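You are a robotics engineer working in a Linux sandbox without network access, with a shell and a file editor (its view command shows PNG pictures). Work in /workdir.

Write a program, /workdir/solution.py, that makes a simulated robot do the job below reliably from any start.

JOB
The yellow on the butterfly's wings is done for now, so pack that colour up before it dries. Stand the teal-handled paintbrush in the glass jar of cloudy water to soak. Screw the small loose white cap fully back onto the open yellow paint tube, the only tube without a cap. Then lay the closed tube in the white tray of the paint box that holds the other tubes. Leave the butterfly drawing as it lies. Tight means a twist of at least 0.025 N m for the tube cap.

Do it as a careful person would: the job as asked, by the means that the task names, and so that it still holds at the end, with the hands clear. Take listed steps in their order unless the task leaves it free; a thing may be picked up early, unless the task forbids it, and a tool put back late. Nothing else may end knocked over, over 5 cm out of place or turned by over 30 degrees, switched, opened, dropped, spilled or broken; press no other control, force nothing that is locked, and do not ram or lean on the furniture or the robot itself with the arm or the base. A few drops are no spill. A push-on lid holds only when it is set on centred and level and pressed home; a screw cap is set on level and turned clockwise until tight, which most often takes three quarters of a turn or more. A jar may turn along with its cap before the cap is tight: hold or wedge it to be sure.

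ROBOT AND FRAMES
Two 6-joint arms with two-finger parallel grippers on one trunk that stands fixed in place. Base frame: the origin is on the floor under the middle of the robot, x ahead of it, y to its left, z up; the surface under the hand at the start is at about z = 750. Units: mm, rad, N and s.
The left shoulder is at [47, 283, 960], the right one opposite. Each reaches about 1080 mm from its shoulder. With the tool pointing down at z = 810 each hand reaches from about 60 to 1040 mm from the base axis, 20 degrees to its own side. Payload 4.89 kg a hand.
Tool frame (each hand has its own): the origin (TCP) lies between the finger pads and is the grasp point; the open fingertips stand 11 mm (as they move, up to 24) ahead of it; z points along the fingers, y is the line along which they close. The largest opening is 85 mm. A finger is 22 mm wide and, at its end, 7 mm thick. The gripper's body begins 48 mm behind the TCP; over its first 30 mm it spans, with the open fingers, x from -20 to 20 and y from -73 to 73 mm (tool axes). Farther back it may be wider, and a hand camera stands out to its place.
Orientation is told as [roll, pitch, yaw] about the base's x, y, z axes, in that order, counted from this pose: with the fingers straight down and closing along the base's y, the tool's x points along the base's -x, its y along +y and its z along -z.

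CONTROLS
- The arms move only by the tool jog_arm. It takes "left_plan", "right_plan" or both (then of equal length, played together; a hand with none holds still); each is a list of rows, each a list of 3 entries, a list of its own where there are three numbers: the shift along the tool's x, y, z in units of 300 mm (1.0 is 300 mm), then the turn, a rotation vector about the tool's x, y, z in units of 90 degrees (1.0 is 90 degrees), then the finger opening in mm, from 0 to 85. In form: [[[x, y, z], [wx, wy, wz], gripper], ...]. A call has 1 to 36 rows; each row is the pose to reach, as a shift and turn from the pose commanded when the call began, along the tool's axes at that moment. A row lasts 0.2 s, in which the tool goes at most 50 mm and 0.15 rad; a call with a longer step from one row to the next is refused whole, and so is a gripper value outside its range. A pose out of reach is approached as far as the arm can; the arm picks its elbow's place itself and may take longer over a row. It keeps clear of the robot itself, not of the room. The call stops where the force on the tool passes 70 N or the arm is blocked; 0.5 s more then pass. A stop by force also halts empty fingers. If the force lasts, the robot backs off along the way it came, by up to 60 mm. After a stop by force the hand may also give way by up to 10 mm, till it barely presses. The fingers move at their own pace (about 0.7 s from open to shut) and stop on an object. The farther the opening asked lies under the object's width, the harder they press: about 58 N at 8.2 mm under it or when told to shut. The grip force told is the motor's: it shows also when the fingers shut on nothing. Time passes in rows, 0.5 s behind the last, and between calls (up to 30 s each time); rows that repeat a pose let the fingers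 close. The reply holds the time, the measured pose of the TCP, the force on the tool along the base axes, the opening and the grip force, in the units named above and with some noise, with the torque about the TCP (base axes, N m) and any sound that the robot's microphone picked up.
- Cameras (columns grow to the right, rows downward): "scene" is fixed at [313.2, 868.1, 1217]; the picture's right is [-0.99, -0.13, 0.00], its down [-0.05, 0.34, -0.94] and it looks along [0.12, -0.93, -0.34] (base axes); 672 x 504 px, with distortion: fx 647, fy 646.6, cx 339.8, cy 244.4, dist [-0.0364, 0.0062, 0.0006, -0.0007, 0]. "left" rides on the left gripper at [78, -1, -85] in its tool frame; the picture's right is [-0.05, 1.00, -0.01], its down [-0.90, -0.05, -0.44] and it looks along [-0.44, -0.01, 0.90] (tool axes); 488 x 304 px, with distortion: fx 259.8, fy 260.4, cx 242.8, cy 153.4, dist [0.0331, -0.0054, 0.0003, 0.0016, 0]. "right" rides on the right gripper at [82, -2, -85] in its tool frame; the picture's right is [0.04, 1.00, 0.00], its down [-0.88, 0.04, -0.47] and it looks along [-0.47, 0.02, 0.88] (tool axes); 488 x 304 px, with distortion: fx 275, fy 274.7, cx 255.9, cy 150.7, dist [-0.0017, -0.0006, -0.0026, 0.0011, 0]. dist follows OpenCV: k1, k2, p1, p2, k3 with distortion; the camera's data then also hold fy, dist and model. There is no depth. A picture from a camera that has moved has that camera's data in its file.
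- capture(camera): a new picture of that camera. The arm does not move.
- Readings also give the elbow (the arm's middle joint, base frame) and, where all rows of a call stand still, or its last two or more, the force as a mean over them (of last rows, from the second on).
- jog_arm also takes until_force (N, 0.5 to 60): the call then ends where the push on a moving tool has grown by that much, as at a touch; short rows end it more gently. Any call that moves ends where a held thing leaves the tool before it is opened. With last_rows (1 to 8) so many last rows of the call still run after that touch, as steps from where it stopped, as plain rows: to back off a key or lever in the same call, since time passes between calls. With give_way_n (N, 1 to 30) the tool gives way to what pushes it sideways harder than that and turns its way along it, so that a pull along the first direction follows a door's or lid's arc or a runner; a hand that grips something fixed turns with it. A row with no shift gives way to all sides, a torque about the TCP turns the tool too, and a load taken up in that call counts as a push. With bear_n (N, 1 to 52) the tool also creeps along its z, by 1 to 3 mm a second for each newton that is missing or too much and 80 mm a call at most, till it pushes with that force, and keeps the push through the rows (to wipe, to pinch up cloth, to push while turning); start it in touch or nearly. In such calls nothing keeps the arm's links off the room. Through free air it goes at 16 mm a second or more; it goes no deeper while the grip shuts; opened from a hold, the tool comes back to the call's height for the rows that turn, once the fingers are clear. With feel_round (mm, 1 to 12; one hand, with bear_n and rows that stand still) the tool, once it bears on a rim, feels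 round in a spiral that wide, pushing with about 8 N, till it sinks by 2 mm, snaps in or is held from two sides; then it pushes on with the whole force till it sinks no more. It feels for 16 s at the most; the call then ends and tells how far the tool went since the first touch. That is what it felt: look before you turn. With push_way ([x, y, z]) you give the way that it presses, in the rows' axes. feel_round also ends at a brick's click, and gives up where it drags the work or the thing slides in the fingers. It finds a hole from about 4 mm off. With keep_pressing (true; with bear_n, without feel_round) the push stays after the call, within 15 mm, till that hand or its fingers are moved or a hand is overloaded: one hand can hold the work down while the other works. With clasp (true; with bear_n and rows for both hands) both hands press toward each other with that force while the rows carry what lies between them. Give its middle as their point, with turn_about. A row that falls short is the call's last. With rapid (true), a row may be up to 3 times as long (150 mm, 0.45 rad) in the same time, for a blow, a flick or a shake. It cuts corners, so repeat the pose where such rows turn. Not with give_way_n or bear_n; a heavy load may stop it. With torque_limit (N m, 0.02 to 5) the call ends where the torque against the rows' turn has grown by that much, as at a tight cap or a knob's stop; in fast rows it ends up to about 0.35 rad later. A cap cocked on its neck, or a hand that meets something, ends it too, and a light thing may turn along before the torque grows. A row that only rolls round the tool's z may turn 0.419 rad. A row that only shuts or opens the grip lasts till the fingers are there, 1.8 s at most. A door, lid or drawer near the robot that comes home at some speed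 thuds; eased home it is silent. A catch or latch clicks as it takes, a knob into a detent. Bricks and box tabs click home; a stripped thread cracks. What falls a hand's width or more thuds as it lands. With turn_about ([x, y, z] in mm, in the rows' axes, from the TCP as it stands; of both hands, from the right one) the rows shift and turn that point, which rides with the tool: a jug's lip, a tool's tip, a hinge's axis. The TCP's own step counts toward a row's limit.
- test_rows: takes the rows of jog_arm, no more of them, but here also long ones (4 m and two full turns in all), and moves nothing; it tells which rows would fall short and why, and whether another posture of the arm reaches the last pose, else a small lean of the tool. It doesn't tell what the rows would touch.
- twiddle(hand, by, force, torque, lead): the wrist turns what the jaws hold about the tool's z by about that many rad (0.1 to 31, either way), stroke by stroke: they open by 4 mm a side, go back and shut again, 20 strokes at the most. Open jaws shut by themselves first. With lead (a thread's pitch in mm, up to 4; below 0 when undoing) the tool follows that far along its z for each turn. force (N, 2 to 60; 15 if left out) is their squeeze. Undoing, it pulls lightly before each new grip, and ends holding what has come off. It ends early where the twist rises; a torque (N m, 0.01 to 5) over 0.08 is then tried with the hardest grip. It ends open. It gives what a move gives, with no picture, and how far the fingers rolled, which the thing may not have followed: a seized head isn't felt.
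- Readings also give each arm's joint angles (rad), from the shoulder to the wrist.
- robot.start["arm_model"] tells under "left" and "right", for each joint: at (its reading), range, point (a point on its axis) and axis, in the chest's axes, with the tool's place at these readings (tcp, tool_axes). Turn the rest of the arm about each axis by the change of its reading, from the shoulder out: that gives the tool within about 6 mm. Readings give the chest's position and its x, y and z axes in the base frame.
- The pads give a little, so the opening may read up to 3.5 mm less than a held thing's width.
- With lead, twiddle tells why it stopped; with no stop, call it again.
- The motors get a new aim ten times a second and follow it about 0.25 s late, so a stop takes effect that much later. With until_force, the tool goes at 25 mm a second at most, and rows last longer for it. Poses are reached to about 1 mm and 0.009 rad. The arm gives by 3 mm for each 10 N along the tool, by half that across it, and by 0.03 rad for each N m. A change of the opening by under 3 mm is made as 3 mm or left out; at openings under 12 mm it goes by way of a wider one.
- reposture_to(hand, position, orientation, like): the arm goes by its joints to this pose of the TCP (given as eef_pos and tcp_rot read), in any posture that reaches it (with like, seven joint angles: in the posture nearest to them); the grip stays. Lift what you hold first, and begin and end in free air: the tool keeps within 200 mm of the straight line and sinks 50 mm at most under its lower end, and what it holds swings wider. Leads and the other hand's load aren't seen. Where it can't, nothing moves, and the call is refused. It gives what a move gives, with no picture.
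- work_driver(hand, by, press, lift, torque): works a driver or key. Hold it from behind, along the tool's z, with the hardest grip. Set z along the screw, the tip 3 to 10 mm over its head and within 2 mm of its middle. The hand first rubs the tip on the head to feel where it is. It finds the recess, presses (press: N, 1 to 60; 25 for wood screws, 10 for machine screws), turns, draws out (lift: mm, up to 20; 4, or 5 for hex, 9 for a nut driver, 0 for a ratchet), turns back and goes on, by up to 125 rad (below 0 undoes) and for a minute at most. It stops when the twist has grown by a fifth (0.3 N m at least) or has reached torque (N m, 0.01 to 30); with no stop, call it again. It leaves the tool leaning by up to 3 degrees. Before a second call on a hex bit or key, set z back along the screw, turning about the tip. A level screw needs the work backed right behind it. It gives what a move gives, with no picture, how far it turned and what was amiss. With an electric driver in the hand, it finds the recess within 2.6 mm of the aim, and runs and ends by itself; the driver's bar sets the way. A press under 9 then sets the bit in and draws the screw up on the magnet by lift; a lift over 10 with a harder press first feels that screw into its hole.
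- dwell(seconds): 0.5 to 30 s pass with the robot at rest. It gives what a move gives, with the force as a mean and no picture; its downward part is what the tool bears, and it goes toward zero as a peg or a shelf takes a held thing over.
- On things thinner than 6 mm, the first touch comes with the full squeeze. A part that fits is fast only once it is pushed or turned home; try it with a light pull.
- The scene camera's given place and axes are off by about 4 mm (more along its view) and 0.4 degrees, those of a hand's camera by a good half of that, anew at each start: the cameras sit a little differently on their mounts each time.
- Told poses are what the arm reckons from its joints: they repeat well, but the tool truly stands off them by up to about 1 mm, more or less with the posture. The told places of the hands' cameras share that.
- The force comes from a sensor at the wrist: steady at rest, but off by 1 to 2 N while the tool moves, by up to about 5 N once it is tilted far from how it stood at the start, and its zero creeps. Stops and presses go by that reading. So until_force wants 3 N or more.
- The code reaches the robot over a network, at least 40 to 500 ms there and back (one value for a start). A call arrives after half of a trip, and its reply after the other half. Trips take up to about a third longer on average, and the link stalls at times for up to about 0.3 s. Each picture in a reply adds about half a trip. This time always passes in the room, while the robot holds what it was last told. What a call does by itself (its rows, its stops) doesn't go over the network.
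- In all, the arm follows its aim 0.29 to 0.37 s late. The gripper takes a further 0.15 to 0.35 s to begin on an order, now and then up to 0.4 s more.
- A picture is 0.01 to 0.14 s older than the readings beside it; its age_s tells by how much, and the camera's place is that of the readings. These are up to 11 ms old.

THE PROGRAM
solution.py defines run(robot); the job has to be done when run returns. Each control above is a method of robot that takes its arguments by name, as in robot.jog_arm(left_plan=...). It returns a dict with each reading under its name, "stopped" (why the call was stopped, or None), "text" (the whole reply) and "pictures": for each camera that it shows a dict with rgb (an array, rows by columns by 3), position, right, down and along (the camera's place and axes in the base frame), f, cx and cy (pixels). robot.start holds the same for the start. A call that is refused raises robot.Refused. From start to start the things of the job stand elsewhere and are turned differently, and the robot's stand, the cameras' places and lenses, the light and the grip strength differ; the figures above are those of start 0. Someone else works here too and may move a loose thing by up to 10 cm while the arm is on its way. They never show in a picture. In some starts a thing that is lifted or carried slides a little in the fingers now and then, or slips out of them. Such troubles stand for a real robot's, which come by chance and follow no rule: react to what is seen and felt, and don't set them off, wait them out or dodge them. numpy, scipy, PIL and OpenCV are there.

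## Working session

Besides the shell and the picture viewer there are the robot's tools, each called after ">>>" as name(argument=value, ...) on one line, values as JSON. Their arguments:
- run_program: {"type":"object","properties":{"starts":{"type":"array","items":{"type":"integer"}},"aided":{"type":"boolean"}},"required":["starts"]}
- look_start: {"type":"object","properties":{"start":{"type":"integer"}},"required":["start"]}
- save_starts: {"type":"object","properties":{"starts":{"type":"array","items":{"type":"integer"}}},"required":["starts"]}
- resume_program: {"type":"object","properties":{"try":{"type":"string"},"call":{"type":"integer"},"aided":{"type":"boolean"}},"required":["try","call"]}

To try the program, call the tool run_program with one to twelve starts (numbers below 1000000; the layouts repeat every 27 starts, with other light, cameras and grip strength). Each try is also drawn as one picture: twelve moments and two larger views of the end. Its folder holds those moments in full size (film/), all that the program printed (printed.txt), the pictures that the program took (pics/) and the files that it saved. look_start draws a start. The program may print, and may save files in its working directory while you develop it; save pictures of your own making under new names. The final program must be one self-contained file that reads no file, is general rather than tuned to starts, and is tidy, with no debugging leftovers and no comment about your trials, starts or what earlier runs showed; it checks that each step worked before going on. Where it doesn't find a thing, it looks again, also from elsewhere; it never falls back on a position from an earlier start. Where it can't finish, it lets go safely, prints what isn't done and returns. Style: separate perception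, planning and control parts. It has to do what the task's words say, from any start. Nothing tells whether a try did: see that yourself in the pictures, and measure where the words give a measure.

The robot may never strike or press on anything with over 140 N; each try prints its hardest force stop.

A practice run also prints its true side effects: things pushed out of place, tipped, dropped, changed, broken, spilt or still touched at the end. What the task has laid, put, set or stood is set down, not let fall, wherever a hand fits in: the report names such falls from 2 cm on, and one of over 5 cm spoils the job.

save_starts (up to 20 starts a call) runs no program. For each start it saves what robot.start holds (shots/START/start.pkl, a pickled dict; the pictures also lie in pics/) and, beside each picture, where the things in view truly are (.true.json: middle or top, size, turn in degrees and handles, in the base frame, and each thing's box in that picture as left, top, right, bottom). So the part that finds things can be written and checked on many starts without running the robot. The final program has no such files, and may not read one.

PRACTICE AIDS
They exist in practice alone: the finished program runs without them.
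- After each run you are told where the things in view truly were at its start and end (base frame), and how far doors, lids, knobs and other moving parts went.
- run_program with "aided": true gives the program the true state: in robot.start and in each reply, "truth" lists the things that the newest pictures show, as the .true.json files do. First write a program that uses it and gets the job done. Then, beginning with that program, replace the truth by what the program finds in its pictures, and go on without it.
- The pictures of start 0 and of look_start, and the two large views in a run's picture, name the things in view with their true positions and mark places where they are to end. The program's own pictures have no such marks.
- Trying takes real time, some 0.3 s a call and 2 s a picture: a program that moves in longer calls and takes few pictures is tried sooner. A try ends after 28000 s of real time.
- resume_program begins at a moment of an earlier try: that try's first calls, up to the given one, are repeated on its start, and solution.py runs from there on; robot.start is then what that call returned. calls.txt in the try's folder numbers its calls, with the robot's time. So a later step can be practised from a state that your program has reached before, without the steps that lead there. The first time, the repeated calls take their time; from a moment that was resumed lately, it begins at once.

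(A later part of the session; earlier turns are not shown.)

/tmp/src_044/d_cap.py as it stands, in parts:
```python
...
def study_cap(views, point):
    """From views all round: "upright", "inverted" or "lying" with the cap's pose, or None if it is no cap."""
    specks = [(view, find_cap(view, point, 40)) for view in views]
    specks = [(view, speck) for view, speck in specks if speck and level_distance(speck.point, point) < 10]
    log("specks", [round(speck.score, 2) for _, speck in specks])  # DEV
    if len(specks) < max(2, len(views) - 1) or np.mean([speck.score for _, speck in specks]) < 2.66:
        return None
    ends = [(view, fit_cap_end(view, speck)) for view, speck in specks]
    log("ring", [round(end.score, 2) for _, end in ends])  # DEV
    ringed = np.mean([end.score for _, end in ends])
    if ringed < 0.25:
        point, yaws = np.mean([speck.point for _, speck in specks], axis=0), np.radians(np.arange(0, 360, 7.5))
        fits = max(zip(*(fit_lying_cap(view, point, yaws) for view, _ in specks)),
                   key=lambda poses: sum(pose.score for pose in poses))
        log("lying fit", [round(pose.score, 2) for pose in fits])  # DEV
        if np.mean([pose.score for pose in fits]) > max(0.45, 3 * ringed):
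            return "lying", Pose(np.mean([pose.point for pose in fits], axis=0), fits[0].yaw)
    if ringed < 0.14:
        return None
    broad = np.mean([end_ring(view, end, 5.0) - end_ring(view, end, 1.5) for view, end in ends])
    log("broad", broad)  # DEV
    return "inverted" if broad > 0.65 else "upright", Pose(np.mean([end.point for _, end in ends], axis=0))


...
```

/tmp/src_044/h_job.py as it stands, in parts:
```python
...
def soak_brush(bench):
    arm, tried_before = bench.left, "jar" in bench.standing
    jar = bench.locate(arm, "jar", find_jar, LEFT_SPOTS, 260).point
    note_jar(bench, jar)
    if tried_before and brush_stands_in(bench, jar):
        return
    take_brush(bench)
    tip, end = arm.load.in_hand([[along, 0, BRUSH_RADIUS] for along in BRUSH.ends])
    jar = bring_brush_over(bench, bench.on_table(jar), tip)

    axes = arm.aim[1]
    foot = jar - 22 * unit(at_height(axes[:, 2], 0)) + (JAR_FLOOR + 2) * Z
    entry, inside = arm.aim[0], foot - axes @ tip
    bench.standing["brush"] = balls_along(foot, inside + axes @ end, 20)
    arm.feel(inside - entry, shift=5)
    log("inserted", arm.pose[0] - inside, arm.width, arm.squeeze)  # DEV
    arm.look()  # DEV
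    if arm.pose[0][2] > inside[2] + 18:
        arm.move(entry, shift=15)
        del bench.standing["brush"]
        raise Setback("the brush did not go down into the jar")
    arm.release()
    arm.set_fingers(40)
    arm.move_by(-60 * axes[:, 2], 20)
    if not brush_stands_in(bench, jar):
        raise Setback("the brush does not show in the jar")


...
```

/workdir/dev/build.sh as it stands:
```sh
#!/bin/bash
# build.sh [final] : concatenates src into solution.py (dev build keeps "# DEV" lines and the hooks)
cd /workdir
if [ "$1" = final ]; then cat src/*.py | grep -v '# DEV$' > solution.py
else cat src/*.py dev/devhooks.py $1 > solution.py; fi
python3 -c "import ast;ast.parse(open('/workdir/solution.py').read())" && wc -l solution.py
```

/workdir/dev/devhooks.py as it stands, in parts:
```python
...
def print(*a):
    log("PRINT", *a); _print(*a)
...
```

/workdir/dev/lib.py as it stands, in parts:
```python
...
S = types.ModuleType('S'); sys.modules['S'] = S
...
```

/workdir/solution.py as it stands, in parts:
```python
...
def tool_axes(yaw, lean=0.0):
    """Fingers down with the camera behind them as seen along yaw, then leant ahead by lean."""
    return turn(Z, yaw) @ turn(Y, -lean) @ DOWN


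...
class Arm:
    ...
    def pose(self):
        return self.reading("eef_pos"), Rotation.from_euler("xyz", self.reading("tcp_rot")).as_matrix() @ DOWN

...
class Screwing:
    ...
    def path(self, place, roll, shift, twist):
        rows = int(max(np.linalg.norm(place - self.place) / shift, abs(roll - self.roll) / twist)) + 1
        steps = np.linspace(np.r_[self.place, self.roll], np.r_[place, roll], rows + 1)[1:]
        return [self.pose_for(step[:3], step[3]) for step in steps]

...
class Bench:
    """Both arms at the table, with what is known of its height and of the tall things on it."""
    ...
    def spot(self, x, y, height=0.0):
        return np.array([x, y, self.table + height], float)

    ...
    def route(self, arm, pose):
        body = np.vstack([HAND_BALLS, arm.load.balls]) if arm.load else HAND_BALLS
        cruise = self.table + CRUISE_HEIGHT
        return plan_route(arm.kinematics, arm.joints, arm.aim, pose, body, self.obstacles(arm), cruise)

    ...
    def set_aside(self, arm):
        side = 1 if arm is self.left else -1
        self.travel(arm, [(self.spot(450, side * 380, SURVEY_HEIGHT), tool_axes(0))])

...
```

```bash
cd /workdir && cat src/f_control.py src/f_screw.py
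```

```text
# ======================================================================================
# Control
# ======================================================================================

MAX_ROWS = 36
FINGER_STEP = 3.3
SOFT_SQUEEZE, SECURE_SQUEEZE, OOZING_SQUEEZE, FIRM_SQUEEZE = 4.6, 10.0, 11.7, 18.0


class Setback(Exception):
    """A step did not work out; it may be tried again."""


class Dropped(Setback):
    """What a hand held has left its fingers."""


class Link:
    """The robot and its latest readings."""

    def __init__(self, robot):
        self.robot, self.readings = robot, robot.start

    def call(self, control, **arguments):
        try:
            self.readings = getattr(self.robot, control)(**arguments)
        except self.robot.Refused as refusal:
            raise Setback(f"the robot refused a move ({refusal})") from refusal
        trace(self, control, arguments)  # DEV
        return self.readings["stopped"]

    def picture(self, camera):
        return self.robot.capture(camera=camera)["pictures"][camera]


class Arm:
    """One arm. Its aim is the pose last commanded, from which the rows of a call count."""

    def __init__(self, link, side):
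        self.link, self.side = link, side
        start = link.readings
        self.kinematics = Kinematics(start["arm_model"][side], start["chest position"], start["chest axes"])
        self.aim = self.pose
        self.opening = min(self.width, 85.0)
        self.camera_shift = np.zeros(3)
        self.load = None

    def reading(self, name):
        return np.array(self.link.readings[f"{self.side}_{name}"], float)

    @property
    def pose(self):
        return self.reading("eef_pos"), Rotation.from_euler("xyz", self.reading("tcp_rot")).as_matrix() @ DOWN

    @property
    def width(self):
        return float(self.reading("gripper_width"))

    @property
    def squeeze(self):
        return float(self.reading("grasp_force"))

    @property
    def joints(self):
        return self.reading("joint angles")

    @property
    def holding(self):
        return self.width > 2.5 and self.squeeze > 1.5

    def look(self):
        position, axes = self.pose
        boxes = finger_boxes(self.width) + ([self.load.box] if self.load else [])
        return View(self.link.picture(self.side), [box @ axes.T + position for box in boxes], axes @ self.camera_shift)

    def play(self, poses, **options):
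        """Runs through the poses, one a row. Returns why the robot stopped early, or None."""
        for first in range(0, len(poses), MAX_ROWS):
            part = poses[first:first + MAX_ROWS]
            origin, frame = self.aim
            rows = [[(frame.T @ (position - origin) / 300).tolist(),
                     (rotvec(frame.T @ axes) / (np.pi / 2)).tolist(), float(self.opening)] for position, axes in part]
            stopped = self.link.call("jog_arm", **{f"{self.side}_plan": rows}, **options)
            self.aim = part[-1]
            if not stopped and np.linalg.norm(self.pose[0] - self.aim[0]) > 8:
                stopped = "it fell short"
            if stopped:
                self.aim = self.pose
                return stopped
        return None

    def check_load(self):
        if not self.load or self.holding:
            return
        name = self.load.grasp.name
        self.press_harder()
        if self.holding:
            raise Setback(f"the {name} was coming loose in the fingers")
        self.load = None
        raise Dropped(f"the {name} is not in the fingers")

    def follow(self, poses, **options):
        """Runs through the poses; tells whether the force or torque limit among the options ended that."""
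        for _ in range(4):
            stopped = self.play(poses, **options)
            self.check_load()
            if not stopped or "left the tool" not in stopped:
                break
            poses = poses[nearest(poses, self.aim):]
        if stopped and "asked" not in stopped:
            raise Setback(f"the {self.side} arm stopped on its way: {stopped}")
        return bool(stopped)

    def move(self, position, axes=None, shift=ROW_SHIFT):
        goal = (position, self.aim[1] if axes is None else axes)
        self.follow(glide(self.aim, goal, shift) + [goal])

    def move_by(self, change, shift=ROW_SHIFT):
        self.move(self.aim[0] + change, shift=shift)

    def trim(self, position, axes, tolerance=0.4):
        """Corrects the aim until the measured pose is the one wanted."""
        for _ in range(3):
            reached, reached_axes = self.pose
            if np.linalg.norm(position - reached) < tolerance:
                break
            self.move(self.aim[0] + position - reached, axes @ reached_axes.T @ self.aim[1])
        self.aim = position, axes

    def feel(self, change, force=4.0, shift=2.0):
        """Moves slowly until something is touched; tells whether it was."""
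        position, axes = self.aim
        return self.follow(glide(self.aim, (position + change, axes), shift), until_force=force)

    def rest(self, rows=3):
        self.follow([self.aim] * rows)

    def set_fingers(self, opening):
        self.opening = float(np.clip(opening, 0, 85))
        self.play([self.aim])

    def release(self, slack=7.0):
        self.load = None
        self.set_fingers(self.width + slack)

    def close_firmly(self, width):
        """Closes to well under a thing's width, and further if it turns out narrower."""
        self.set_fingers(width - 4)
        self.rest(6)
        self.firm_up(SECURE_SQUEEZE, 6)

    def firm_up(self, squeeze, least_opening):
        while self.squeeze < squeeze and self.opening - FINGER_STEP > least_opening:
            self.press_harder()

    def press_harder(self):
        self.set_fingers(self.opening - FINGER_STEP)
        log("  harder", self.opening, self.width, self.squeeze)  # DEV

    def close_softly(self, width):
        """Closes a little at a time. The fingers take no small step, so each goes by way of a wider opening."""
        wanted = width - 0.3
        for _ in range(10):
            if self.width < wanted + FINGER_STEP:
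                self.set_fingers(wanted + 2.5 * FINGER_STEP)
            self.set_fingers(wanted + FINGER_STEP)
            self.set_fingers(wanted)
            self.rest(6)
            log("  squeeze", wanted, self.width, self.squeeze)  # DEV
            if SOFT_SQUEEZE < self.squeeze < OOZING_SQUEEZE:
                return
            wanted += -0.45 if self.squeeze <= SOFT_SQUEEZE else 0.3
        raise Setback("the fingers found no gentle hold")


# ---- Screwing ----

THREAD_PITCH = 1.1
# Tight is 0.025 N m. The hand aims well above that, and settles for less only where the pads slip first.
TIGHT_TWIST, SLIPPING_TWIST = 0.06, 0.043
CAP_REACH = fingertip_reach(0) + STANDING_CAP.gap
THREADED_DEPTH = 4.0


class Screwing:
    """The cap hand's moves along and round the neck of the tube that the other hand holds.

    Places are those of the cap's mouth, from the neck's end, in the axes `facing` (z into the neck).
    """

    def __init__(self, cap_arm, tube_arm, facing, neck):
        self.arm, self.tube_arm = cap_arm, tube_arm
        self.facing, self.neck, self.mouth = facing, neck, CAP_REACH * Z
        self.roll = azimuth(facing.T @ cap_arm.aim[1][:, 0])
        self.middle_roll = self.roll + cap_arm.joints[-1]
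        self.first_roll, self.last_roll = self.middle_roll - 2.95, self.middle_roll + 2.95
        self.place = self.measured_place()
        self.unloaded = tube_arm.reading("force")
        self.deepest = 0.0

    def pose_for(self, place, roll):
        axes = self.facing @ turn(Z, roll)
        return self.neck + self.facing @ place - axes @ self.mouth, axes

    def measured_place(self):
        position, axes = self.arm.pose
        return self.facing.T @ (position + axes @ self.mouth - self.neck)

    def path(self, place, roll, shift, twist):
        rows = int(max(np.linalg.norm(place - self.place) / shift, abs(roll - self.roll) / twist)) + 1
        steps = np.linspace(np.r_[self.place, self.roll], np.r_[place, roll], rows + 1)[1:]
        return [self.pose_for(step[:3], step[3]) for step in steps]

    def go(self, place, roll=None, shift=0.5):
        roll = self.roll if roll is None else roll
        poses = self.path(place, roll, shift, ROW_TURN)
        self.arm.follow(poses + poses[-1:] * 3)
        self.place, self.roll = place, roll
        self.tube_arm.check_load()

    def push(self):
        self.arm.rest()
        return float((self.tube_arm.reading("force") - self.unloaded) @ self.facing[:, 2])

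    def twist(self):
        readings = []
        for _ in range(3):
            self.arm.rest(1)
            readings.append(-self.arm.reading("wrist_torque") @ self.facing[:, 2])
        return float(np.mean(readings))

    def state(self, tag):  # DEV
        log(tag, self.place.round(1), self.measured_place().round(1), "RF", (self.facing.T @ (self.tube_arm.reading("force") - self.unloaded)).round(1), "T", int(-self.arm.reading("wrist_torque") @ self.facing[:, 2] * 1000), self.tube_arm.width, self.tube_arm.squeeze, self.arm.width, self.arm.squeeze)  # DEV
    # DEV
    def sight(self):
        """Rolls the cap hand beside the tube and over its neck: each camera measures what the other hand holds."""
        beside = self.facing.T @ self.tube_arm.pose[1] @ [-4, -45, 22]
        mouths, necks = [], []
        self.go(at_height(beside, -25), self.first_roll, 25)
        for roll in self.first_roll + np.radians([0, 135, 270]):
            self.go(beside, roll, 10)
            mouths.append((self.tube_arm.look(), *self.arm.pose))
        self.go(at_height(beside, -18), shift=10)
        for roll in self.first_roll + np.radians([270, 180, 90, 0]):
            self.go(-18 * Z, roll, 15)
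            necks.append((self.arm.look(), self.arm.pose[1]))
        neck, mouth = locate_neck(necks, self.neck), locate_mouth(mouths, self.mouth[2])
        if neck is None or mouth is None:
            raise Setback("the neck or the cap's mouth does not show")
        log("neck off", self.facing.T @ (neck - self.neck))  # DEV
        self.neck, self.mouth = neck, mouth
        self.place = self.measured_place()

    def check_holds(self):
        """Tube and cap have to sit as they were taken, and leave room between the fingers of the two hands."""
        position, axes = self.tube_arm.pose
        in_hand = axes.T @ (self.neck - position)
        log("neck in hand", in_hand)  # DEV
        askew = np.linalg.norm((in_hand - self.tube_arm.load.in_hand([TUBE_NECK, 0, TUBE_RADIUS]))[1:])
        self.deepest = -in_hand[0] - FINGER_HALF_WIDTH + self.mouth[2] - fingertip_reach(0) - 1
        if np.linalg.norm(self.mouth - CAP_REACH * Z) > 3.5:
            raise Setback("the cap has shifted in the fingers")
        if askew > 3.5 or self.deepest < THREADED_DEPTH + 1.5 or self.tube_arm.squeeze < SOFT_SQUEEZE / 2:
            raise Setback("the tube has shifted in the fingers")

    def bear(self):
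        """Advances until the tube's hand feels the cap."""
        while self.push() < 1.2:
            if self.place[2] > self.deepest:
                raise Setback("the cap did not meet the neck")
            self.go(self.place + 0.6 * Z)
        self.state("bear")  # DEV

    def set_on(self, offset):
        self.go(at_height(offset, -7), self.first_roll, 3)
        self.arm.trim(*self.pose_for(self.place, self.roll), 0.3)
        self.arm.rest(5)
        self.unloaded = self.tube_arm.reading("force")
        self.go(self.place + 2.5 * Z)
        self.bear()

    def turn_to(self, roll):
        """Turns clockwise, following the thread under a light push."""
        for roll in np.linspace(self.roll, roll, int(roll - self.roll) + 2)[1:]:
            feed = THREAD_PITCH * (roll - self.roll) / (2 * np.pi) + np.clip(0.2 * (2.0 - self.push()), -0.4, 0.4)
            self.go(self.place + feed * Z, roll)
            self.state("turn")  # DEV

    def catches(self):
        """Gives the cap a quarter turn, then tells by a light pull whether the thread has caught."""
        for _ in range(2):
            self.turn_to(self.roll + 0.8)
            self.bear()
        for _ in range(6):
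            self.go(self.place - 0.6 * Z)
            self.state("pull")  # DEV
            if self.push() < -1.8:
                self.go(self.place + 0.7 * Z)
                return True
        return False

    def start_thread(self):
        """A cap that misses the neck drags it aside, so each try begins with a new sighting."""
        for offset in 0.4 * np.vstack([np.zeros((2, 3)), circle(3)]):
            self.sight()
            self.check_holds()
            self.set_on(offset)
            self.tube_arm.look()  # DEV
            if self.catches():
                self.arm.load = None
                self.turn_to(self.last_roll)
                return
            self.go(at_height(self.place, -25), shift=3)
        raise Setback("the cap's thread did not catch")

    def reach_over_cap(self):
        """Brings the open fingers round a cap that is on the thread already."""
        self.arm.set_fingers(22)
        self.go(-12 * Z, shift=15)
        self.go(THREADED_DEPTH * Z, shift=2)

    def regrip(self):
        """Winds the open hand back and takes the cap anew, however it sat before. Returns the twist without load."""
        depth = max(self.place[2] + CAP_REACH - self.mouth[2], THREADED_DEPTH)
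        self.place = self.place + (CAP_REACH - self.mouth[2]) * Z
        self.mouth = at_height(self.mouth, CAP_REACH)
        for _ in range(3):
            self.arm.set_fingers(20)
            self.go(at_height(self.place, depth), self.first_roll)
            self.arm.trim(*self.pose_for(self.place, self.roll))
            slack = self.twist()
            self.arm.close_firmly(STANDING_CAP.width)
            self.state("regrip")  # DEV
            if self.arm.width > 2 * CAP_MOUTH_RADIUS + 1.2:
                depth -= 3
            elif self.arm.width < 2 * CAP_TOP_RADIUS - 1:
                depth += 3
            else:
                return slack
        raise Setback("the fingers missed the cap")

    def tight_twist(self, slack):
        """The twist that the cap holds, or None if it is not tight.

        A torque stop lets the twist go again, so it is built up in small steps and read at rest.
        """
        twists = []
        while len(twists) < 8 and self.roll < self.last_roll - 0.05:
            self.go(self.place, self.roll + 0.05)
            twists.append(self.twist() - slack)
            self.state(f"twist {twists[-1]:.3f} at {self.roll - self.first_roll:.2f}")  # DEV
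            if twists[-1] > TIGHT_TWIST:
                return twists[-1]
        return max(twists) if sum(twist > SLIPPING_TWIST for twist in twists) >= 3 else None

    def tighten(self):
        """Turns on in slow strokes until the cap is tight, and returns the twist that it then holds."""
        lead = THREAD_PITCH / (2 * np.pi) * Z
        for _ in range(3):
            slack = self.regrip()
            self.arm.firm_up(2 * FIRM_SQUEEZE, 2)
            self.tube_arm.firm_up(FIRM_SQUEEZE, 6.7)
            self.state("firm")  # DEV
            while self.roll < self.last_roll - 0.1:
                poses = self.path(self.place + lead * (self.last_roll - self.roll), self.last_roll, 1.0, 0.07)
                stopped = self.arm.follow(poses, torque_limit=TIGHT_TWIST)
                roll = self.middle_roll - self.arm.joints[-1] if stopped else self.last_roll
                self.place, self.roll = self.place + lead * (roll - self.roll), roll
                twist = self.tight_twist(slack)
                if twist:
                    return twist
        raise Setback("the cap did not come tight")

    def withdraw(self):
        """Draws the cap hand back. It leaves the cap only on a tube that the other hand still holds."""
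        if self.tube_arm.load and (self.place[2] > THREADED_DEPTH - 1 or not self.arm.load):
            self.arm.release(12)
        self.arm.move_by(-60 * self.facing[:, 2], 15)
```

```bash
cd /workdir && sed -i 's/find_cap(view, point, 40)/find_cap(view, point, 21)/' src/d_cap.py && head -c 1500 runs/044_start2002/calls.txt; echo; wc -l runs/044_start2002/calls.txt; ls runs/044_start2002/pics/*.png | sed 's/.*\///' | tr '\n' ' '; ls runs/044_start2002/film
```

```text
1 2.3 s jog_arm
2 2.5 s capture
3 5.0 s jog_arm
4 5.1 s capture
5 7.6 s jog_arm
6 7.7 s capture
7 10.3 s jog_arm
8 10.4 s capture
9 14.8 s jog_arm
10 14.9 s capture
11 16.8 s jog_arm
12 20.6 s jog_arm
13 23.1 s jog_arm
14 24.3 s jog_arm
15 25.5 s jog_arm
16 26.6 s jog_arm
17 27.8 s jog_arm
18 29.3 s jog_arm
19 31.3 s jog_arm
20 32.9 s jog_arm
21 35.2 s jog_arm
22 35.4 s capture
23 35.6 s capture
24 38.7 s jog_arm
25 38.8 s capture
26 43.9 s jog_arm
27 45.2 s jog_arm
28 46.6 s jog_arm
29 48.1 s jog_arm
30 50.9 s jog_arm
31 51.9 s jog_arm
32 55.8 s jog_arm
33 56.8 s jog_arm
34 59.3 s jog_arm
35 61.5 s jog_arm
36 61.6 s capture
37 64.1 s jog_arm
38 64.2 s capture
39 66.1 s jog_arm
40 66.2 s capture
41 68.3 s jog_arm
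42 68.4 s capture
43 71.0 s jog_arm
44 74.0 s jog_arm
45 74.1 s capture
46 78.2 s jog_arm
47 78.4 s capture
48 84.0 s jog_arm
49 84.1 s capture
50 89.8 s jog_arm
51 89.9 s capture
52 93.8 s jog_arm
53 94.0 s capture
54 97.5 s jog_arm
55 97.6 s capture
56 102.5 s jog_arm
57 102.6 s capture
58 106.4 s jog_arm
59 106.5 s capture
60 110.4 s jog_arm
61 110.5 s capture
62 114.3 s jog_arm
63 114.4 s capture
64 120.0 s jog_arm
65 120.1 s capture
66 122.7 s jog_arm
67 124.7 s jog_arm
68 127.5 s jog_arm
69 128.7 s jog_arm
70 129.9 s jog_arm
71 131.0 s jog_arm
72 132.2 s jog_arm
73 133.5 s jog_arm
74 135.1 s jog_arm
75 137.1 s jog_arm
76 138.2 s jog_arm
77 139.6 s jog_arm
78 141.2 s jog_arm
79 143.2 s jog_arm
80 144.5 s jog_arm
81 145.9 s jog_arm
82 147.5 s jog_arm
83 149.4 s j
369 runs/044_start2002/calls.txt
000_left.png 000_right.png 000_scene.png 002_left.png 004_left.png 007_left.png 010_left.png 012_left.png 028_scene.png 029_left.png 031_scene.png 045_left.png 048_left.png 050_left.png 052_left.png 056_right.png 059_right.png 062_right.png 065_right.png 067_right.png 070_right.png 072_right.png 075_right.png 077_right.png 080_right.png 082_right.png 109_left.png 112_left.png 114_left.png 132_right.png 134_right.png 154_right.png 156_right.png 158_right.png 161_right.png 163_right.png 165_right.png 167_right.png 170_right.png 172_right.png 174_right.png 210_right.png 213_right.png 215_right.png 217_right.png 219_right.png 221_right.png 224_right.png 245_left.png 247_left.png 250_left.png 269_right.png 271_right.png 273_right.png 277_left.png 279_left.png 281_left.png 283_left.png 379_right.png 381_right.png 383_right.png 385_right.png 387_right.png 388_right.png 390_right.png 405_right.png 414_right.png 00_0s.png
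01_35s.png
02_51s.png
03_90s.png
04_123s.png
05_174s.png
06_217s.png
07_312s.png
08_389s.png
09_532s.png
10_625s.png
11_728s.png
```

```bash
cd /workdir && dev/build.sh && cat dev/sum.sh
```

```text
1835 solution.py
#!/bin/bash
# one compact paragraph a try
for d in /workdir/runs/$1*; do echo "== $(basename $d)"; grep -E "^(grip|mouth \[|neck in|bear|twist|jar stayed|brush in|wears|cap |handed|tray again|lowered|in slot|laid tube|  harder|PRINT|INJECT|put down|camera shift)|left the tool|passed its limit|heard" $d/log.txt | sed -E 's/; the commanded pose[^|]*//; s/^grip (\w+) [0-9.]+ ([0-9.]+)0 ([0-9.]+)0 .*/\1 \2\/\3/; s/^bear \[[^]]*\] \[.*, ([-0-9.]+)\] RF.*/b\1/; s/^twist ([-0-9.]+) at ([0-9.]+).*/T\1@\2/; s/^mouth (\[[^]]*\]).*/m\1/; s/^neck in hand /n/; s/^camera shift /c/; s/stopped in row/row/; s/the held thing left the tool/LEFT/; s/^ +//; s/^tray again <\[[^]]*\]/tray/' | sed -E 's/^(jar stayed|brush in jar|c\[|tray ).*//; s/ <\[[^>]*( s=[0-9.]+)>/\1/' | grep . | tr '\n' ';' ; echo; done
```

>>> run_program(starts=[2010,2002])

```text
start 2010: the program ran to its end; ended at 620 s after 339 calls; force stops 0; side effects: none; picture: runs/045_start2010/film.png
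truly, at the start (base frame, mm): teal paintbrush middle [552.0, 237.0, 763.0], turned -178.0 degrees; water jar middle [400.0, 233.0, 806.0], turned 31.0 degrees; lemon yellow paint tube middle [491.0, -14.0, 765.0], turned -92.0 degrees; moulded tube tray middle [891.0, -325.0, 767.0], turned -92.0 degrees; butterfly drawing middle [818.0, -91.0, 760.0], its own corners [[673.0, 19.0, 761.0], [667.0, -191.0, 761.0], [964.0, -200.0, 761.0], [970.0, 10.0, 761.0]], 100% lying open; paint-stained palette middle [695.0, -322.0, 768.0], turned -89.0 degrees; tube cap middle [816.0, -267.0, 769.0], turned 88.0 degrees; tube cap middle [815.0, -284.0, 769.0], turned 88.0 degrees; tube cap middle [818.0, -250.0, 769.0], turned 88.0 degrees; tube cap middle [815.0, -302.0, 769.0], turned 88.0 degrees; tube cap middle [814.0, -319.0, 769.0], turned 88.0 degrees; tube cap middle [815.0, -336.0, 769.0], turned 88.0 degrees; tube cap middle [506.0, -117.0, 766.0], turned -89.0 degrees; tube cap middle [813.0, -353.0, 769.0], turned 88.0 degrees; tube cap middle [813.0, -370.0, 769.0], turned 88.0 degrees; scarlet lake paint tube middle [852.0, -268.0, 769.0], turned 88.0 degrees
truly, at the end (base frame, mm): teal paintbrush middle [393.0, 255.0, 847.0], turned 178.0 degrees; water jar middle [400.0, 233.0, 806.0], turned 31.0 degrees; lemon yellow paint tube middle [936.0, -254.0, 769.0], turned 89.0 degrees; moulded tube tray middle [891.0, -325.0, 767.0], turned -92.0 degrees; butterfly drawing middle [818.0, -91.0, 760.0], its own corners [[673.0, 19.0, 761.0], [667.0, -191.0, 761.0], [964.0, -200.0, 761.0], [970.0, 10.0, 761.0]], 100% lying open; paint-stained palette middle [695.0, -322.0, 768.0], turned -89.0 degrees; colour test sheet middle [713.0, 311.0, 760.0], its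 own corners [[603.0, 376.0, 761.0], [615.0, 229.0, 761.0], [824.0, 246.0, 761.0], [812.0, 393.0, 761.0]], 100% lying open; ruler middle [735.0, 503.0, 761.0], turned 19.0 degrees; mixing dish middle [741.0, -506.0, 770.0], turned -47.0 degrees; eraser middle [703.0, 182.0, 765.0], turned -63.0 degrees
The cap is tight: it holds a twist of 0.115 N m.

start 2002: the program ran to its end; ended at 442 s after 241 calls; force stops 0; side effects: none; picture: runs/045_start2002/film.png
truly, at the start (base frame, mm): teal paintbrush middle [540.0, 237.0, 756.0], turned 3.0 degrees; water jar middle [414.0, 106.0, 798.0], turned 10.0 degrees; lemon yellow paint tube middle [497.0, -16.0, 757.0], turned -90.0 degrees; moulded tube tray middle [910.0, -307.0, 759.0], turned -89.0 degrees; butterfly drawing middle [826.0, -77.0, 753.0], its own corners [[676.0, 25.0, 753.0], [680.0, -185.0, 753.0], [976.0, -180.0, 753.0], [973.0, 30.0, 753.0]], 100% lying open; eraser middle [649.0, 203.0, 758.0], turned -112.0 degrees; tube cap middle [502.0, -125.0, 758.0], turned -88.0 degrees; sketching pencil middle [740.0, 131.0, 756.0], turned -94.0 degrees; colour test sheet middle [702.0, 319.0, 753.0], its own corners [[588.0, 379.0, 753.0], [608.0, 232.0, 753.0], [816.0, 259.0, 753.0], [797.0, 406.0, 753.0]], 100% lying open
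truly, at the end (base frame, mm): teal paintbrush middle [403.0, 126.0, 840.0], turned 95.0 degrees; water jar middle [414.0, 106.0, 798.0], turned 10.0 degrees; lemon yellow paint tube middle [953.0, -233.0, 762.0], turned 94.0 degrees; moulded tube tray middle [910.0, -307.0, 759.0], turned -89.0 degrees; butterfly drawing middle [826.0, -77.0, 753.0], its own corners [[676.0, 25.0, 753.0], [680.0, -185.0, 753.0], [976.0, -180.0, 753.0], [973.0, 30.0, 753.0]], 100% lying open; colour test sheet middle [702.0, 319.0, 753.0], its own corners [[588.0, 379.0, 753.0], [608.0, 232.0, 753.0], [816.0, 259.0, 753.0], [797.0, 406.0, 753.0]], 100% lying open; eraser middle [649.0, 203.0, 758.0], turned -112.0 degrees; paint-stained palette middle [712.0, -326.0, 761.0], turned -77.0 degrees; ruler middle [706.0, 498.0, 754.0], turned 14.0 degrees; mixing dish middle [722.0, -497.0, 763.0], turned -65.0 degrees
Setback: the left arm stopped on its way: it fell short.
The cap is tight: it holds a twist of 0.073 N m.
```

```bash
cd /workdir && grep -n -B14 -A10 "fell short" runs/045_start2002/log.txt | cut -c1-330; cat dev/devhooks.py | head -50; cat src/e_plan.py
```

```text
8-close brush <[539.4, 241.5, 750.0] 94.0d s=0.72>
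9-   [10 picture left]
10-again brush <[539.5, 242.4, 750.0] 93.9d s=1.02>
11-   [13 t=22.4] stopped in row 10 (left hand): the force on the tool changed by as much as was asked; the commanded pose now lies on the row's line, as far along as the tool go | w 24.50 85.30 f 0.00 0.20
12-touch True 752.65 750.00
13-grip brush 2.80 6.80 70.30 [0.0, -1.0, 0.3]
14-   [22 picture scene]
15-   [23 picture left]
16-jar <[413.6, 105.7, 752.7] 0.0d s=1.69>
17-   [25 picture scene]
18-jar stayed 0.98
19-inserted [-0.22, 0.36, 0.3] 6.80 70.30
20-   [27 picture left]
21-   [31 t=50.2] left hand out of reach, approached as far as the arm can: row 6 (row 6: the arm would meet the other arm; short by 8.0 mm and 0.122 rad) | w 85.30 85.30 f 0.10 0.20
22:PRINT Setback: the left arm stopped on its way: it fell short.
23-   [37 picture left]
24-survey jar <[413.5, 106.1, 752.7] 0.0d s=1.67>
25-   [39 picture left]
26-close jar <[413.8, 106.3, 752.7] 0.0d s=1.87>
27-   [41 picture left]
28-   [43 picture left]
29-brush in jar 1.00 [0.0, 0.0, 6.0] [-15.56, 15.56, 92.0]
30-   [46 picture right]
31-tube fit 1.27 0.86 0 0.54 0.01
32-survey tube <[495.9, -19.7, 752.7] 0.5d s=0.86>


import pickle, time
_LOG = []
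def _fmt(a):
    if isinstance(a, Pose): return f"<{np.round(a.point, 1).tolist()} {np.degrees(a.yaw):.1f}d s={a.score:.2f}>"
    if isinstance(a, np.ndarray): return str(np.round(a.astype(float), 2).tolist())
    if isinstance(a, (float, np.floating)): return f"{a:.2f}"
    return str(a)
def log(*a):
    _LOG.append(" ".join(_fmt(x) for x in a))
    with open("log.txt", "a") as f: f.write(_LOG[-1] + "\n")
_print = print
def print(*a):
    log("PRINT", *a); _print(*a)
_N = [0]
def trace(link, control, arguments):
    _N[0] += 1
    r = link.readings
    extra = [l[:160] for l in r["text"].split("\n") if l and not l.startswith(("left_", "right_", "chest", "clock", "left joints", "right joints", "stops so far"))]
    if extra: log(f"   [{_N[0]} t={r['clock']}]", *extra, "| w", r["left_gripper_width"], r["right_gripper_width"], "f", r["left_grasp_force"], r["right_grasp_force"])
    with open("trace.txt", "a") as f:
        f.write(f"{_N[0]} t={r['clock']} {list(arguments)} " + " ".join(f"{s[0].upper()} {r[s+'_eef_pos']} F{r[s+'_force']} w{r[s+'_gripper_width']} g{r[s+'_grasp_force']}" for s in ("left", "right")) + f" {r['stopped'] or ''}\n")
_picture, _view_init, _LAST = Link.picture, View.__init__, {}
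def _pic(self, camera):
    _N[0] += 1
    log(f"   [{_N[0]} picture {camera}]")
    _LAST.update(side=camera, readings={k: v for k, v in self.readings.items() if k not in ("pictures", "text")})
    return _picture(self, camera)
def _init(self, picture, hidden=(), shift=0.0):
    with open(f"view_{_N[0]:03d}.pkl", "wb") as f:
        pickle.dump(dict(picture=picture, fingers=hidden, shift=shift, **_LAST), f)
    _view_init(self, picture, hidden, shift)
Link.picture, View.__init__ = _pic, _init
# ======================================================================================
# Planning
# ======================================================================================

ROW_SHIFT, ROW_TURN = 42.0, 0.14


class Kinematics:
    """One arm's chain of joints, to tell beforehand which tool paths it can follow."""

    def __init__(self, model, chest_position, chest_axes):
        chest = np.array(chest_axes, float)
        self.rest = np.array(model["at"])
        self.limits = np.array(model["range"])
        self.points = np.array(model["point"]) @ chest + chest_position
        self.hinges = np.array(model["axis"]) @ chest
        self.tcp = np.array(model["tcp"]) @ chest + chest_position
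        self.tool = Rotation.from_matrix((np.array(model["tool_axes"]) @ chest).T).as_matrix()
        self.moving = self.limits[:, 1] > self.limits[:, 0]

    def forward(self, joints):
        rotation, offset, hinges, points = np.eye(3), np.zeros(3), [], []
        turns = Rotation.from_rotvec(self.hinges * (joints - self.rest)[:, None]).as_matrix()
        for point, hinge, step in zip(self.points, self.hinges, turns):
            hinges.append(rotation @ hinge)
            points.append(rotation @ point + offset)
            rotation = rotation @ step
            offset = points[-1] - rotation @ point
        position = rotation @ self.tcp + offset
        jacobian = np.c_[np.cross(hinges, position - np.array(points)) / 300, hinges].T
        return position, rotation @ self.tool, jacobian

    def solve(self, position, axes, joints):
        for _ in range(12):
            reached, reached_axes, jacobian = self.forward(joints)
            error = np.r_[(position - reached) / 300, rotvec(axes @ reached_axes.T)]
            if np.linalg.norm(error) < 1e-3:
                return joints
            joints = joints + np.linalg.solve(jacobian.T @ jacobian + 1e-3 * np.eye(len(joints)), jacobian.T @ error)
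        return None

    def is_easy(self, joints):
        """Within the joints' ranges, with neither elbow nor wrist stretched out."""
        room = np.minimum(joints - self.limits[:, 0], self.limits[:, 1] - joints)[self.moving].min()
        return room > 0.02 and joints[3] > 0.3 and np.sin(joints[5]) > 0.3

    def follow(self, poses, joints):
        """The joint angles at the end of a path, or None if the arm cannot follow it."""
        for position, axes in poses:
            joints = self.solve(position, axes, joints)
            if joints is None or not self.is_easy(joints):
                return None
        return joints


def glide(start, end, shift=ROW_SHIFT, long_way=False):
    """Poses along a straight line, one a row; the tool rolls the short or the long way round."""
    (position, axes), (goal, goal_axes) = start, end
    cross = np.cross(axes[:, 2], goal_axes[:, 2])
    sine = np.linalg.norm(cross)
    swing = cross * np.arctan2(sine, axes[:, 2] @ goal_axes[:, 2]) / max(sine, 1e-9)
    roll = azimuth((Rotation.from_rotvec(swing).as_matrix() @ axes).T @ goal_axes[:, 0])
    if long_way:
        roll -= np.copysign(2 * np.pi, roll)
    rows = int(max(np.linalg.norm(goal - position) / shift, np.linalg.norm(np.r_[swing, roll]) / ROW_TURN)) + 1
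    return [(position + (goal - position) * part,
             Rotation.from_rotvec(swing * part).as_matrix() @ axes @ turn(Z, roll * part))
            for part in np.arange(1, rows + 1) / rows]


def nearest(poses, pose):
    return int(np.argmin([np.linalg.norm(position - pose[0]) + 200 * np.linalg.norm(axes - pose[1])
                          for position, axes in poses]))


def balls_along(start, end, radius):
    """A rod as rows of (x, y, z, radius)."""
    count = int(np.linalg.norm(np.subtract(end, start)) / max(radius, 15)) + 2
    return np.c_[np.linspace(start, end, count), np.full(count, radius)]


# Fingers, wrist and camera in the tool frame.
HAND_BALLS = np.array([[0, 0, 0, 28], [0, 25, -40, 28], [0, -25, -40, 28], [0, 28, -75, 36], [0, -28, -75, 36],
                       [0, 0, -120, 45], [0, 0, -170, 45], [0, 0, -240, 65],
                       [50, 0, -115, 25], [85, 0, -92, 30]], float)


def placed(balls, position, axes):
    return np.c_[balls[:, :3] @ axes.T + position, balls[:, 3]]


def clearance(balls, obstacles):
    gaps = np.linalg.norm(balls[:, None, :3] - obstacles[None, :, :3], axis=2) - balls[:, 3:] - obstacles[:, 3]
    return float(gaps.min())


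def plan_route(kinematics, joints, start, end, body, obstacles, cruise):
    """The lowest path up, across and down that the arm can follow clear of the obstacles."""
    needed = min(5.0, clearance(placed(body, *start), obstacles) - 1)
    for long_way in (False, True):
        for height in cruise + np.array([0, 60, 120, 180, 260]):
            raised = [(at_height(position, max(position[2], height)), axes) for position, axes in (start, end)]
            route = glide(start, raised[0]) + glide(*raised, long_way=long_way) + glide(raised[1], end)
            if all(clearance(placed(body, *pose), obstacles) > needed for pose in route):
                if kinematics.follow(route, joints) is not None:
                    return route
                break
    return None


@dataclass
class Grasp:
    """How to take a thing that lies on the table.

    Its ends and the place of the grip (along) count from its pose, and the hand's yaws (degrees, the wanted
    one first) from its yaw. The fingertips stay a gap above the ground, which may be raised above the table.
    """
    name: str
    find: object
    ends: tuple
    width: float
    along: float
    yaws: tuple
    gap: float
    soft: bool = False
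    hover: float = 65.0
    raised: float = 0.0

    def tool_poses(self, pose, height):
        return [(pose.place([self.along, 0, height]), tool_axes(pose.yaw + yaw)) for yaw in np.radians(self.yaws)]


BRUSH = Grasp("brush", find_brush, (BRUSH_TIP, BRUSH_END), 6.8, along=20, yaws=(0, 180), gap=0, hover=115)
OPEN_TUBE = Grasp("tube", find_tube, (TUBE_TAIL, TUBE_NECK), 15.5, along=16, yaws=(0, 180), gap=0.3, soft=True)
CLOSED_TUBE = replace(OPEN_TUBE, ends=(TUBE_TAIL, TUBE_SHOULDER + CAP_LENGTH), yaws=(180, 0), gap=1.5)
STRAY_TUBE = replace(OPEN_TUBE, ends=(-38, 38), along=0, soft=False, hover=90, raised=25)
STANDING_CAP = Grasp("cap", find_standing_cap, (-6, 6), 10.0, along=0, yaws=(-45, 0, -90, 45), gap=2.5)
LYING_CAP = replace(STANDING_CAP, along=-12.5, yaws=(0, 180), gap=0.5)


@dataclass
class Load:
    """What a hand holds, and the tool pose at which it lay on the table."""
    grasp: Grasp
    pose: Pose
    home: tuple

    def in_hand(self, points):
        """Points of the thing in the tool frame."""
        position, axes = self.home
        return (self.pose.place(points) - position) @ axes

    @property
    def box(self):
        half = self.grasp.width / 2 + 4
        return self.in_hand(box_corners(np.add(self.grasp.ends, (-4, 4)), (-half, half), (-4, 2 * half - 4)))

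    @property
    def balls(self):
        radius = self.grasp.width / 2
        return balls_along(*self.in_hand([[end, 0, radius] for end in self.grasp.ends]), radius)

    def turned_round(self):
        """Tool poses that lay the thing where it was, but the other way round."""
        position, axes = self.home
        spins = [turn(Z, angle) for angle in np.radians([180, 160, -160, 140, -140, 120, -120])]
        return [(self.pose.point + spin @ (position - self.pose.point), spin @ axes) for spin in spins]


def slot_poses(slot, height):
    """Tool poses with the held tube that high over its slot. The tool leans where the arm is short of reach."""
    tips = slot.place([-CLOSED_TUBE.along - 1, 0, TRAY_TOP + 1 + height])
    leant = [(tips + FINGER_HALF_WIDTH * lean * Z, tool_axes(slot.yaw, lean)) for lean in (0, 0.07, 0.14, 0.21, 0.28)]
    return [(position - fingertip_reach(CLOSED_TUBE.width) * axes[:, 2], axes) for position, axes in leant]


HOLDING_TILT = np.radians(58)
HOLDING_AXES = turn(X, HOLDING_TILT) @ tool_axes(np.pi / 2)


def facing_axes(slope):
    """Axes of the left hand in line with a thing that the right hand holds up, and that lay with this slope."""
    return turn(X, HOLDING_TILT + slope - np.pi / 2) @ DOWN
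```

```bash
cd /workdir && sed -n 24,28p runs/045_start2002/trace.txt | cut -c1-220; python - <<'EOF'
p='src/h_job.py'; s=open(p).read()
s=s.replace('''    arm, tried_before = bench.left, "jar" in bench.standing
''','''    arm, tried_before = bench.left, "jar" in bench.standing
    bench.set_aside(bench.right)
''')
open(p,'w').write(s)
EOF
cat > /tmp/r3.py <<'EOF'
import sys; sys.path.insert(0,'/workdir/dev')
from lib import *
class R: pass
bad=0; n=0; ys=[]
for f in sorted(glob.glob('/workdir/shots/*/start.pkl')):
    r=R(); r.start=pickle.load(open(f,'rb')); b=S.Bench(r); n+=1
    ys.append([*b.right.pose[0],*b.left.pose[0]])
    if not b.route(b.right,(b.spot(450,-380,S.SURVEY_HEIGHT),S.tool_axes(0))): bad+=1; print(f)
print(n,'starts, no route aside:',bad); print(np.percentile(ys,[0,50,100],axis=0))
EOF
python /tmp/r3.py; python dev/ev_speck.py 2>&1 | tail -8; dev/build.sh final; awk 'length>120' solution.py; grep -n "DEV\|log(\|trace(\|open(" solution.py; python -m pyflakes solution.py 2>&1 | head
```

```text
33 t=55.2 ['left_plan'] L [448.9, 380.9, 1062.3] F[-0.3, -0.8, -0.1] w85.3 g0.1 R [528.5, -188.3, 1161.6] F[-0.1, 0.3, -0.4] w85.3 g0.0 
34 t=56.1 ['right_plan'] L [448.9, 380.8, 1062.2] F[-0.5, -1.2, -0.2] w85.3 g0.1 R [528.5, -188.4, 1161.6] F[-0.5, 0.4, -0.4] w85.3 g0.2 
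35 t=58.7 ['right_plan'] L [448.9, 380.7, 1062.3] F[-0.1, -1.2, -0.9] w85.3 g0.1 R [449.9, -379.9, 1063.0] F[0.1, 0.3, 0.2] w85.3 g0.1 
36 t=60.8 ['left_plan'] L [359.1, 270.7, 1061.6] F[0.2, 0.1, 0.4] w85.3 g0.0 R [449.9, -379.8, 1063.0] F[0.0, 0.3, 0.2] w85.3 g0.1 
38 t=63.5 ['left_plan'] L [412.9, 106.3, 1012.1] F[-0.6, 0.2, 0.4] w85.3 g0.0 R [449.9, -379.9, 1063.0] F[-0.2, 0.3, 0.3] w85.3 g0.0 
97 starts, no route aside: 0
[[ 466.1 -357.7 1050.1  475.5  108.7 1051.9]
 [ 547.3 -219.4 1099.   541.6  247.4 1116.8]
 [ 696.   -84.7 1162.8  679.8  410.7 1169. ]]
037_start19 323 close at [470. 344.] old None new ([490.0, 343.0], 2.48)
037_start19 398 survey at [ 630. -331.] old None new ([686.0, -355.0], 2.49)
037_start19 339 round at [ 688. -353.] old ([705.0, -371.0], 2.52) new ([659.0, -345.0], 2.72)
037_start19 402 round at [ 632. -329.] old None new ([662.0, -350.0], 2.72)
037_start19 472 round at [ 633. -328.] old ([632.0, -329.0], 2.59) new ([646.0, -359.0], 2.74)
037_start21 163 round at [515. -78.] old None new ([517.0, -36.0], 2.63)
037_start21 240 round at [514. -78.] old None new ([525.0, -47.0], 2.65)
037_start21 360 round at [516. -81.] old ([521.0, -87.0], 2.51) new ([526.0, -46.0], 2.67)
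1754 solution.py
115:    red, green, blue = np.moveaxis(np.log(rgb + 12), 2, 0)
201:    old, new = (np.log(blur(rgb, 0.8) + 12) for rgb in (before.sample(before.rgb, points), after.rgb))
709:        darkness = -np.log(view.rgb.mean(axis=2) + 12)
python3.13: No module named pyflakes
```

```bash
cd /workdir && cat dev/ev_speck.py | head -40
```

```text
import sys; sys.path.insert(0,'/workdir/dev')
from lib import *; import re, os
from multiprocessing import Pool
cv2.setNumThreads(1)
O = types.ModuleType('O'); sys.modules['O'] = O
exec(compile(''.join(open(f).read() for f in sorted(glob.glob('/tmp/src_036/*.py'))), 'old', 'exec'), O.__dict__); O.log=S.log
def job(a):
    run,n,p,half,kind=a
    try: v=kept(run,n)
    except Exception: return None
    o,w=O.find_cap(v,p,half),S.find_cap(v,p,half)
    same = (o is None and w is None) or (o and w and S.level_distance(o.point,w.point)<1.5 and abs(o.score-w.score)<0.03)
    f=lambda g: g and (g.point[:2].round().tolist(), round(float(g.score),2))
    return 'same' if same else f'{run} {n} {kind} at {p[:2].round()} old {f(o)} new {f(w)}'
J=[]
for f in sorted(glob.glob('/workdir/runs/0[23]*/log.txt')):
    run=f.split('/')[-2]; txt=re.sub(r'.*stops so far.*\n','',open(f).read())
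    for m in re.finditer(r'\[(\d+) picture right\]\n(survey|close) cap <(\[.*?\])',txt): J.append((run,int(m[1]),np.array(eval(m[3])),60,m[2]))
    for m in re.finditer(r'close cap <(\[.*?\]).*s=(.*)>\n((?:   \[\d+ picture right\]\n){3,4})',txt):
        J+=[(run,int(n),np.array(eval(m[1])),40,'round') for n in re.findall(r'\d+',m[3])]
    for m in re.finditer(r'\[(\d+) picture left\]\n\w* ?cap <(\[.*?\])',txt): J.append((run,int(m[1]),np.array(eval(m[2])),60,'left'))
if __name__=='__main__':
    with Pool(2) as P: R=[r for r in P.map(job,J) if r]
    print(len(R), R.count('same'), sum(j[4]=='left' for j in J)); print('\n'.join([r for r in R if r!='same'][:70]))
```

```bash
cd /workdir && sed -i "s#/tmp/src_036#/tmp/src_044#; s/S.find_cap(v,p,half)/S.find_cap(v,p,21 if half==40 else half)/; s/np.array(eval(m\[3\])),60,m\[2\]/np.array(eval(m[3])),130,m[2]/; s/np.array(eval(m\[2\])),60,'left'/np.array(eval(m[2])),130,'left'/" dev/ev_speck.py && time python dev/ev_speck.py | cut -c1-150 | head -50
```

```text
1404 1383 291
025_start14 49 round at [ 419. -118.] old ([420.0, -120.0], 2.83) new ([419.0, -120.0], 2.82)
027_start0 96 round at [ 480. -162.] old ([477.0, -166.0], 2.8) new ([479.0, -164.0], 2.82)
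027_start1 294 round at [ 455. -206.] old ([458.0, -205.0], 2.78) new ([456.0, -205.0], 2.78)
029_start12 270 round at [405. -25.] old ([407.0, -26.0], 2.83) new ([406.0, -27.0], 2.82)
029_start13 272 survey at [679.  33.] old ([785.0, 15.0], 2.51) new ([800.0, 13.0], 2.74)
029_start3 136 round at [644.  54.] old ([648.0, 54.0], 2.67) new ([650.0, 54.0], 2.67)
030_start1 51 round at [492. -73.] old ([491.0, -73.0], 2.87) new ([492.0, -73.0], 2.87)
030_start12 51 round at [ 504. -117.] old ([505.0, -117.0], 2.88) new ([504.0, -119.0], 2.88)
031_start39 51 round at [ 506. -116.] old ([506.0, -116.0], 2.83) new ([508.0, -115.0], 2.82)
034_start66 51 round at [ 505. -117.] old ([504.0, -118.0], 2.82) new ([503.0, -120.0], 2.8)
037_start19 131 round at [ 482. -134.] old ([483.0, -132.0], 2.52) new ([481.0, -131.0], 2.5)
037_start19 335 round at [ 688. -353.] old ([662.0, -349.0], 2.72) new None
037_start19 337 round at [ 688. -353.] old ([660.0, -349.0], 2.67) new None
037_start19 406 round at [ 632. -329.] old ([658.0, -345.0], 2.61) new None
037_start19 414 round at [ 688. -353.] old ([663.0, -349.0], 2.68) new ([692.0, -357.0], 2.54)
037_start19 416 round at [ 688. -353.] old ([660.0, -350.0], 2.67) new None
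037_start19 418 round at [ 688. -353.] old ([659.0, -345.0], 2.71) new None
037_start19 468 round at [ 633. -328.] old ([661.0, -349.0], 2.73) new None
037_start19 472 round at [ 633. -328.] old ([632.0, -329.0], 2.59) new ([632.0, -330.0], 2.61)
037_start21 119 round at [514. -78.] old ([514.0, -85.0], 2.78) new ([516.0, -83.0], 2.79)
037_start21 238 round at [514. -78.] old ([514.0, -84.0], 2.79) new ([516.0, -83.0], 2.81)
real	1m20.298s
user	2m20.603s
sys	0m14.735s
```

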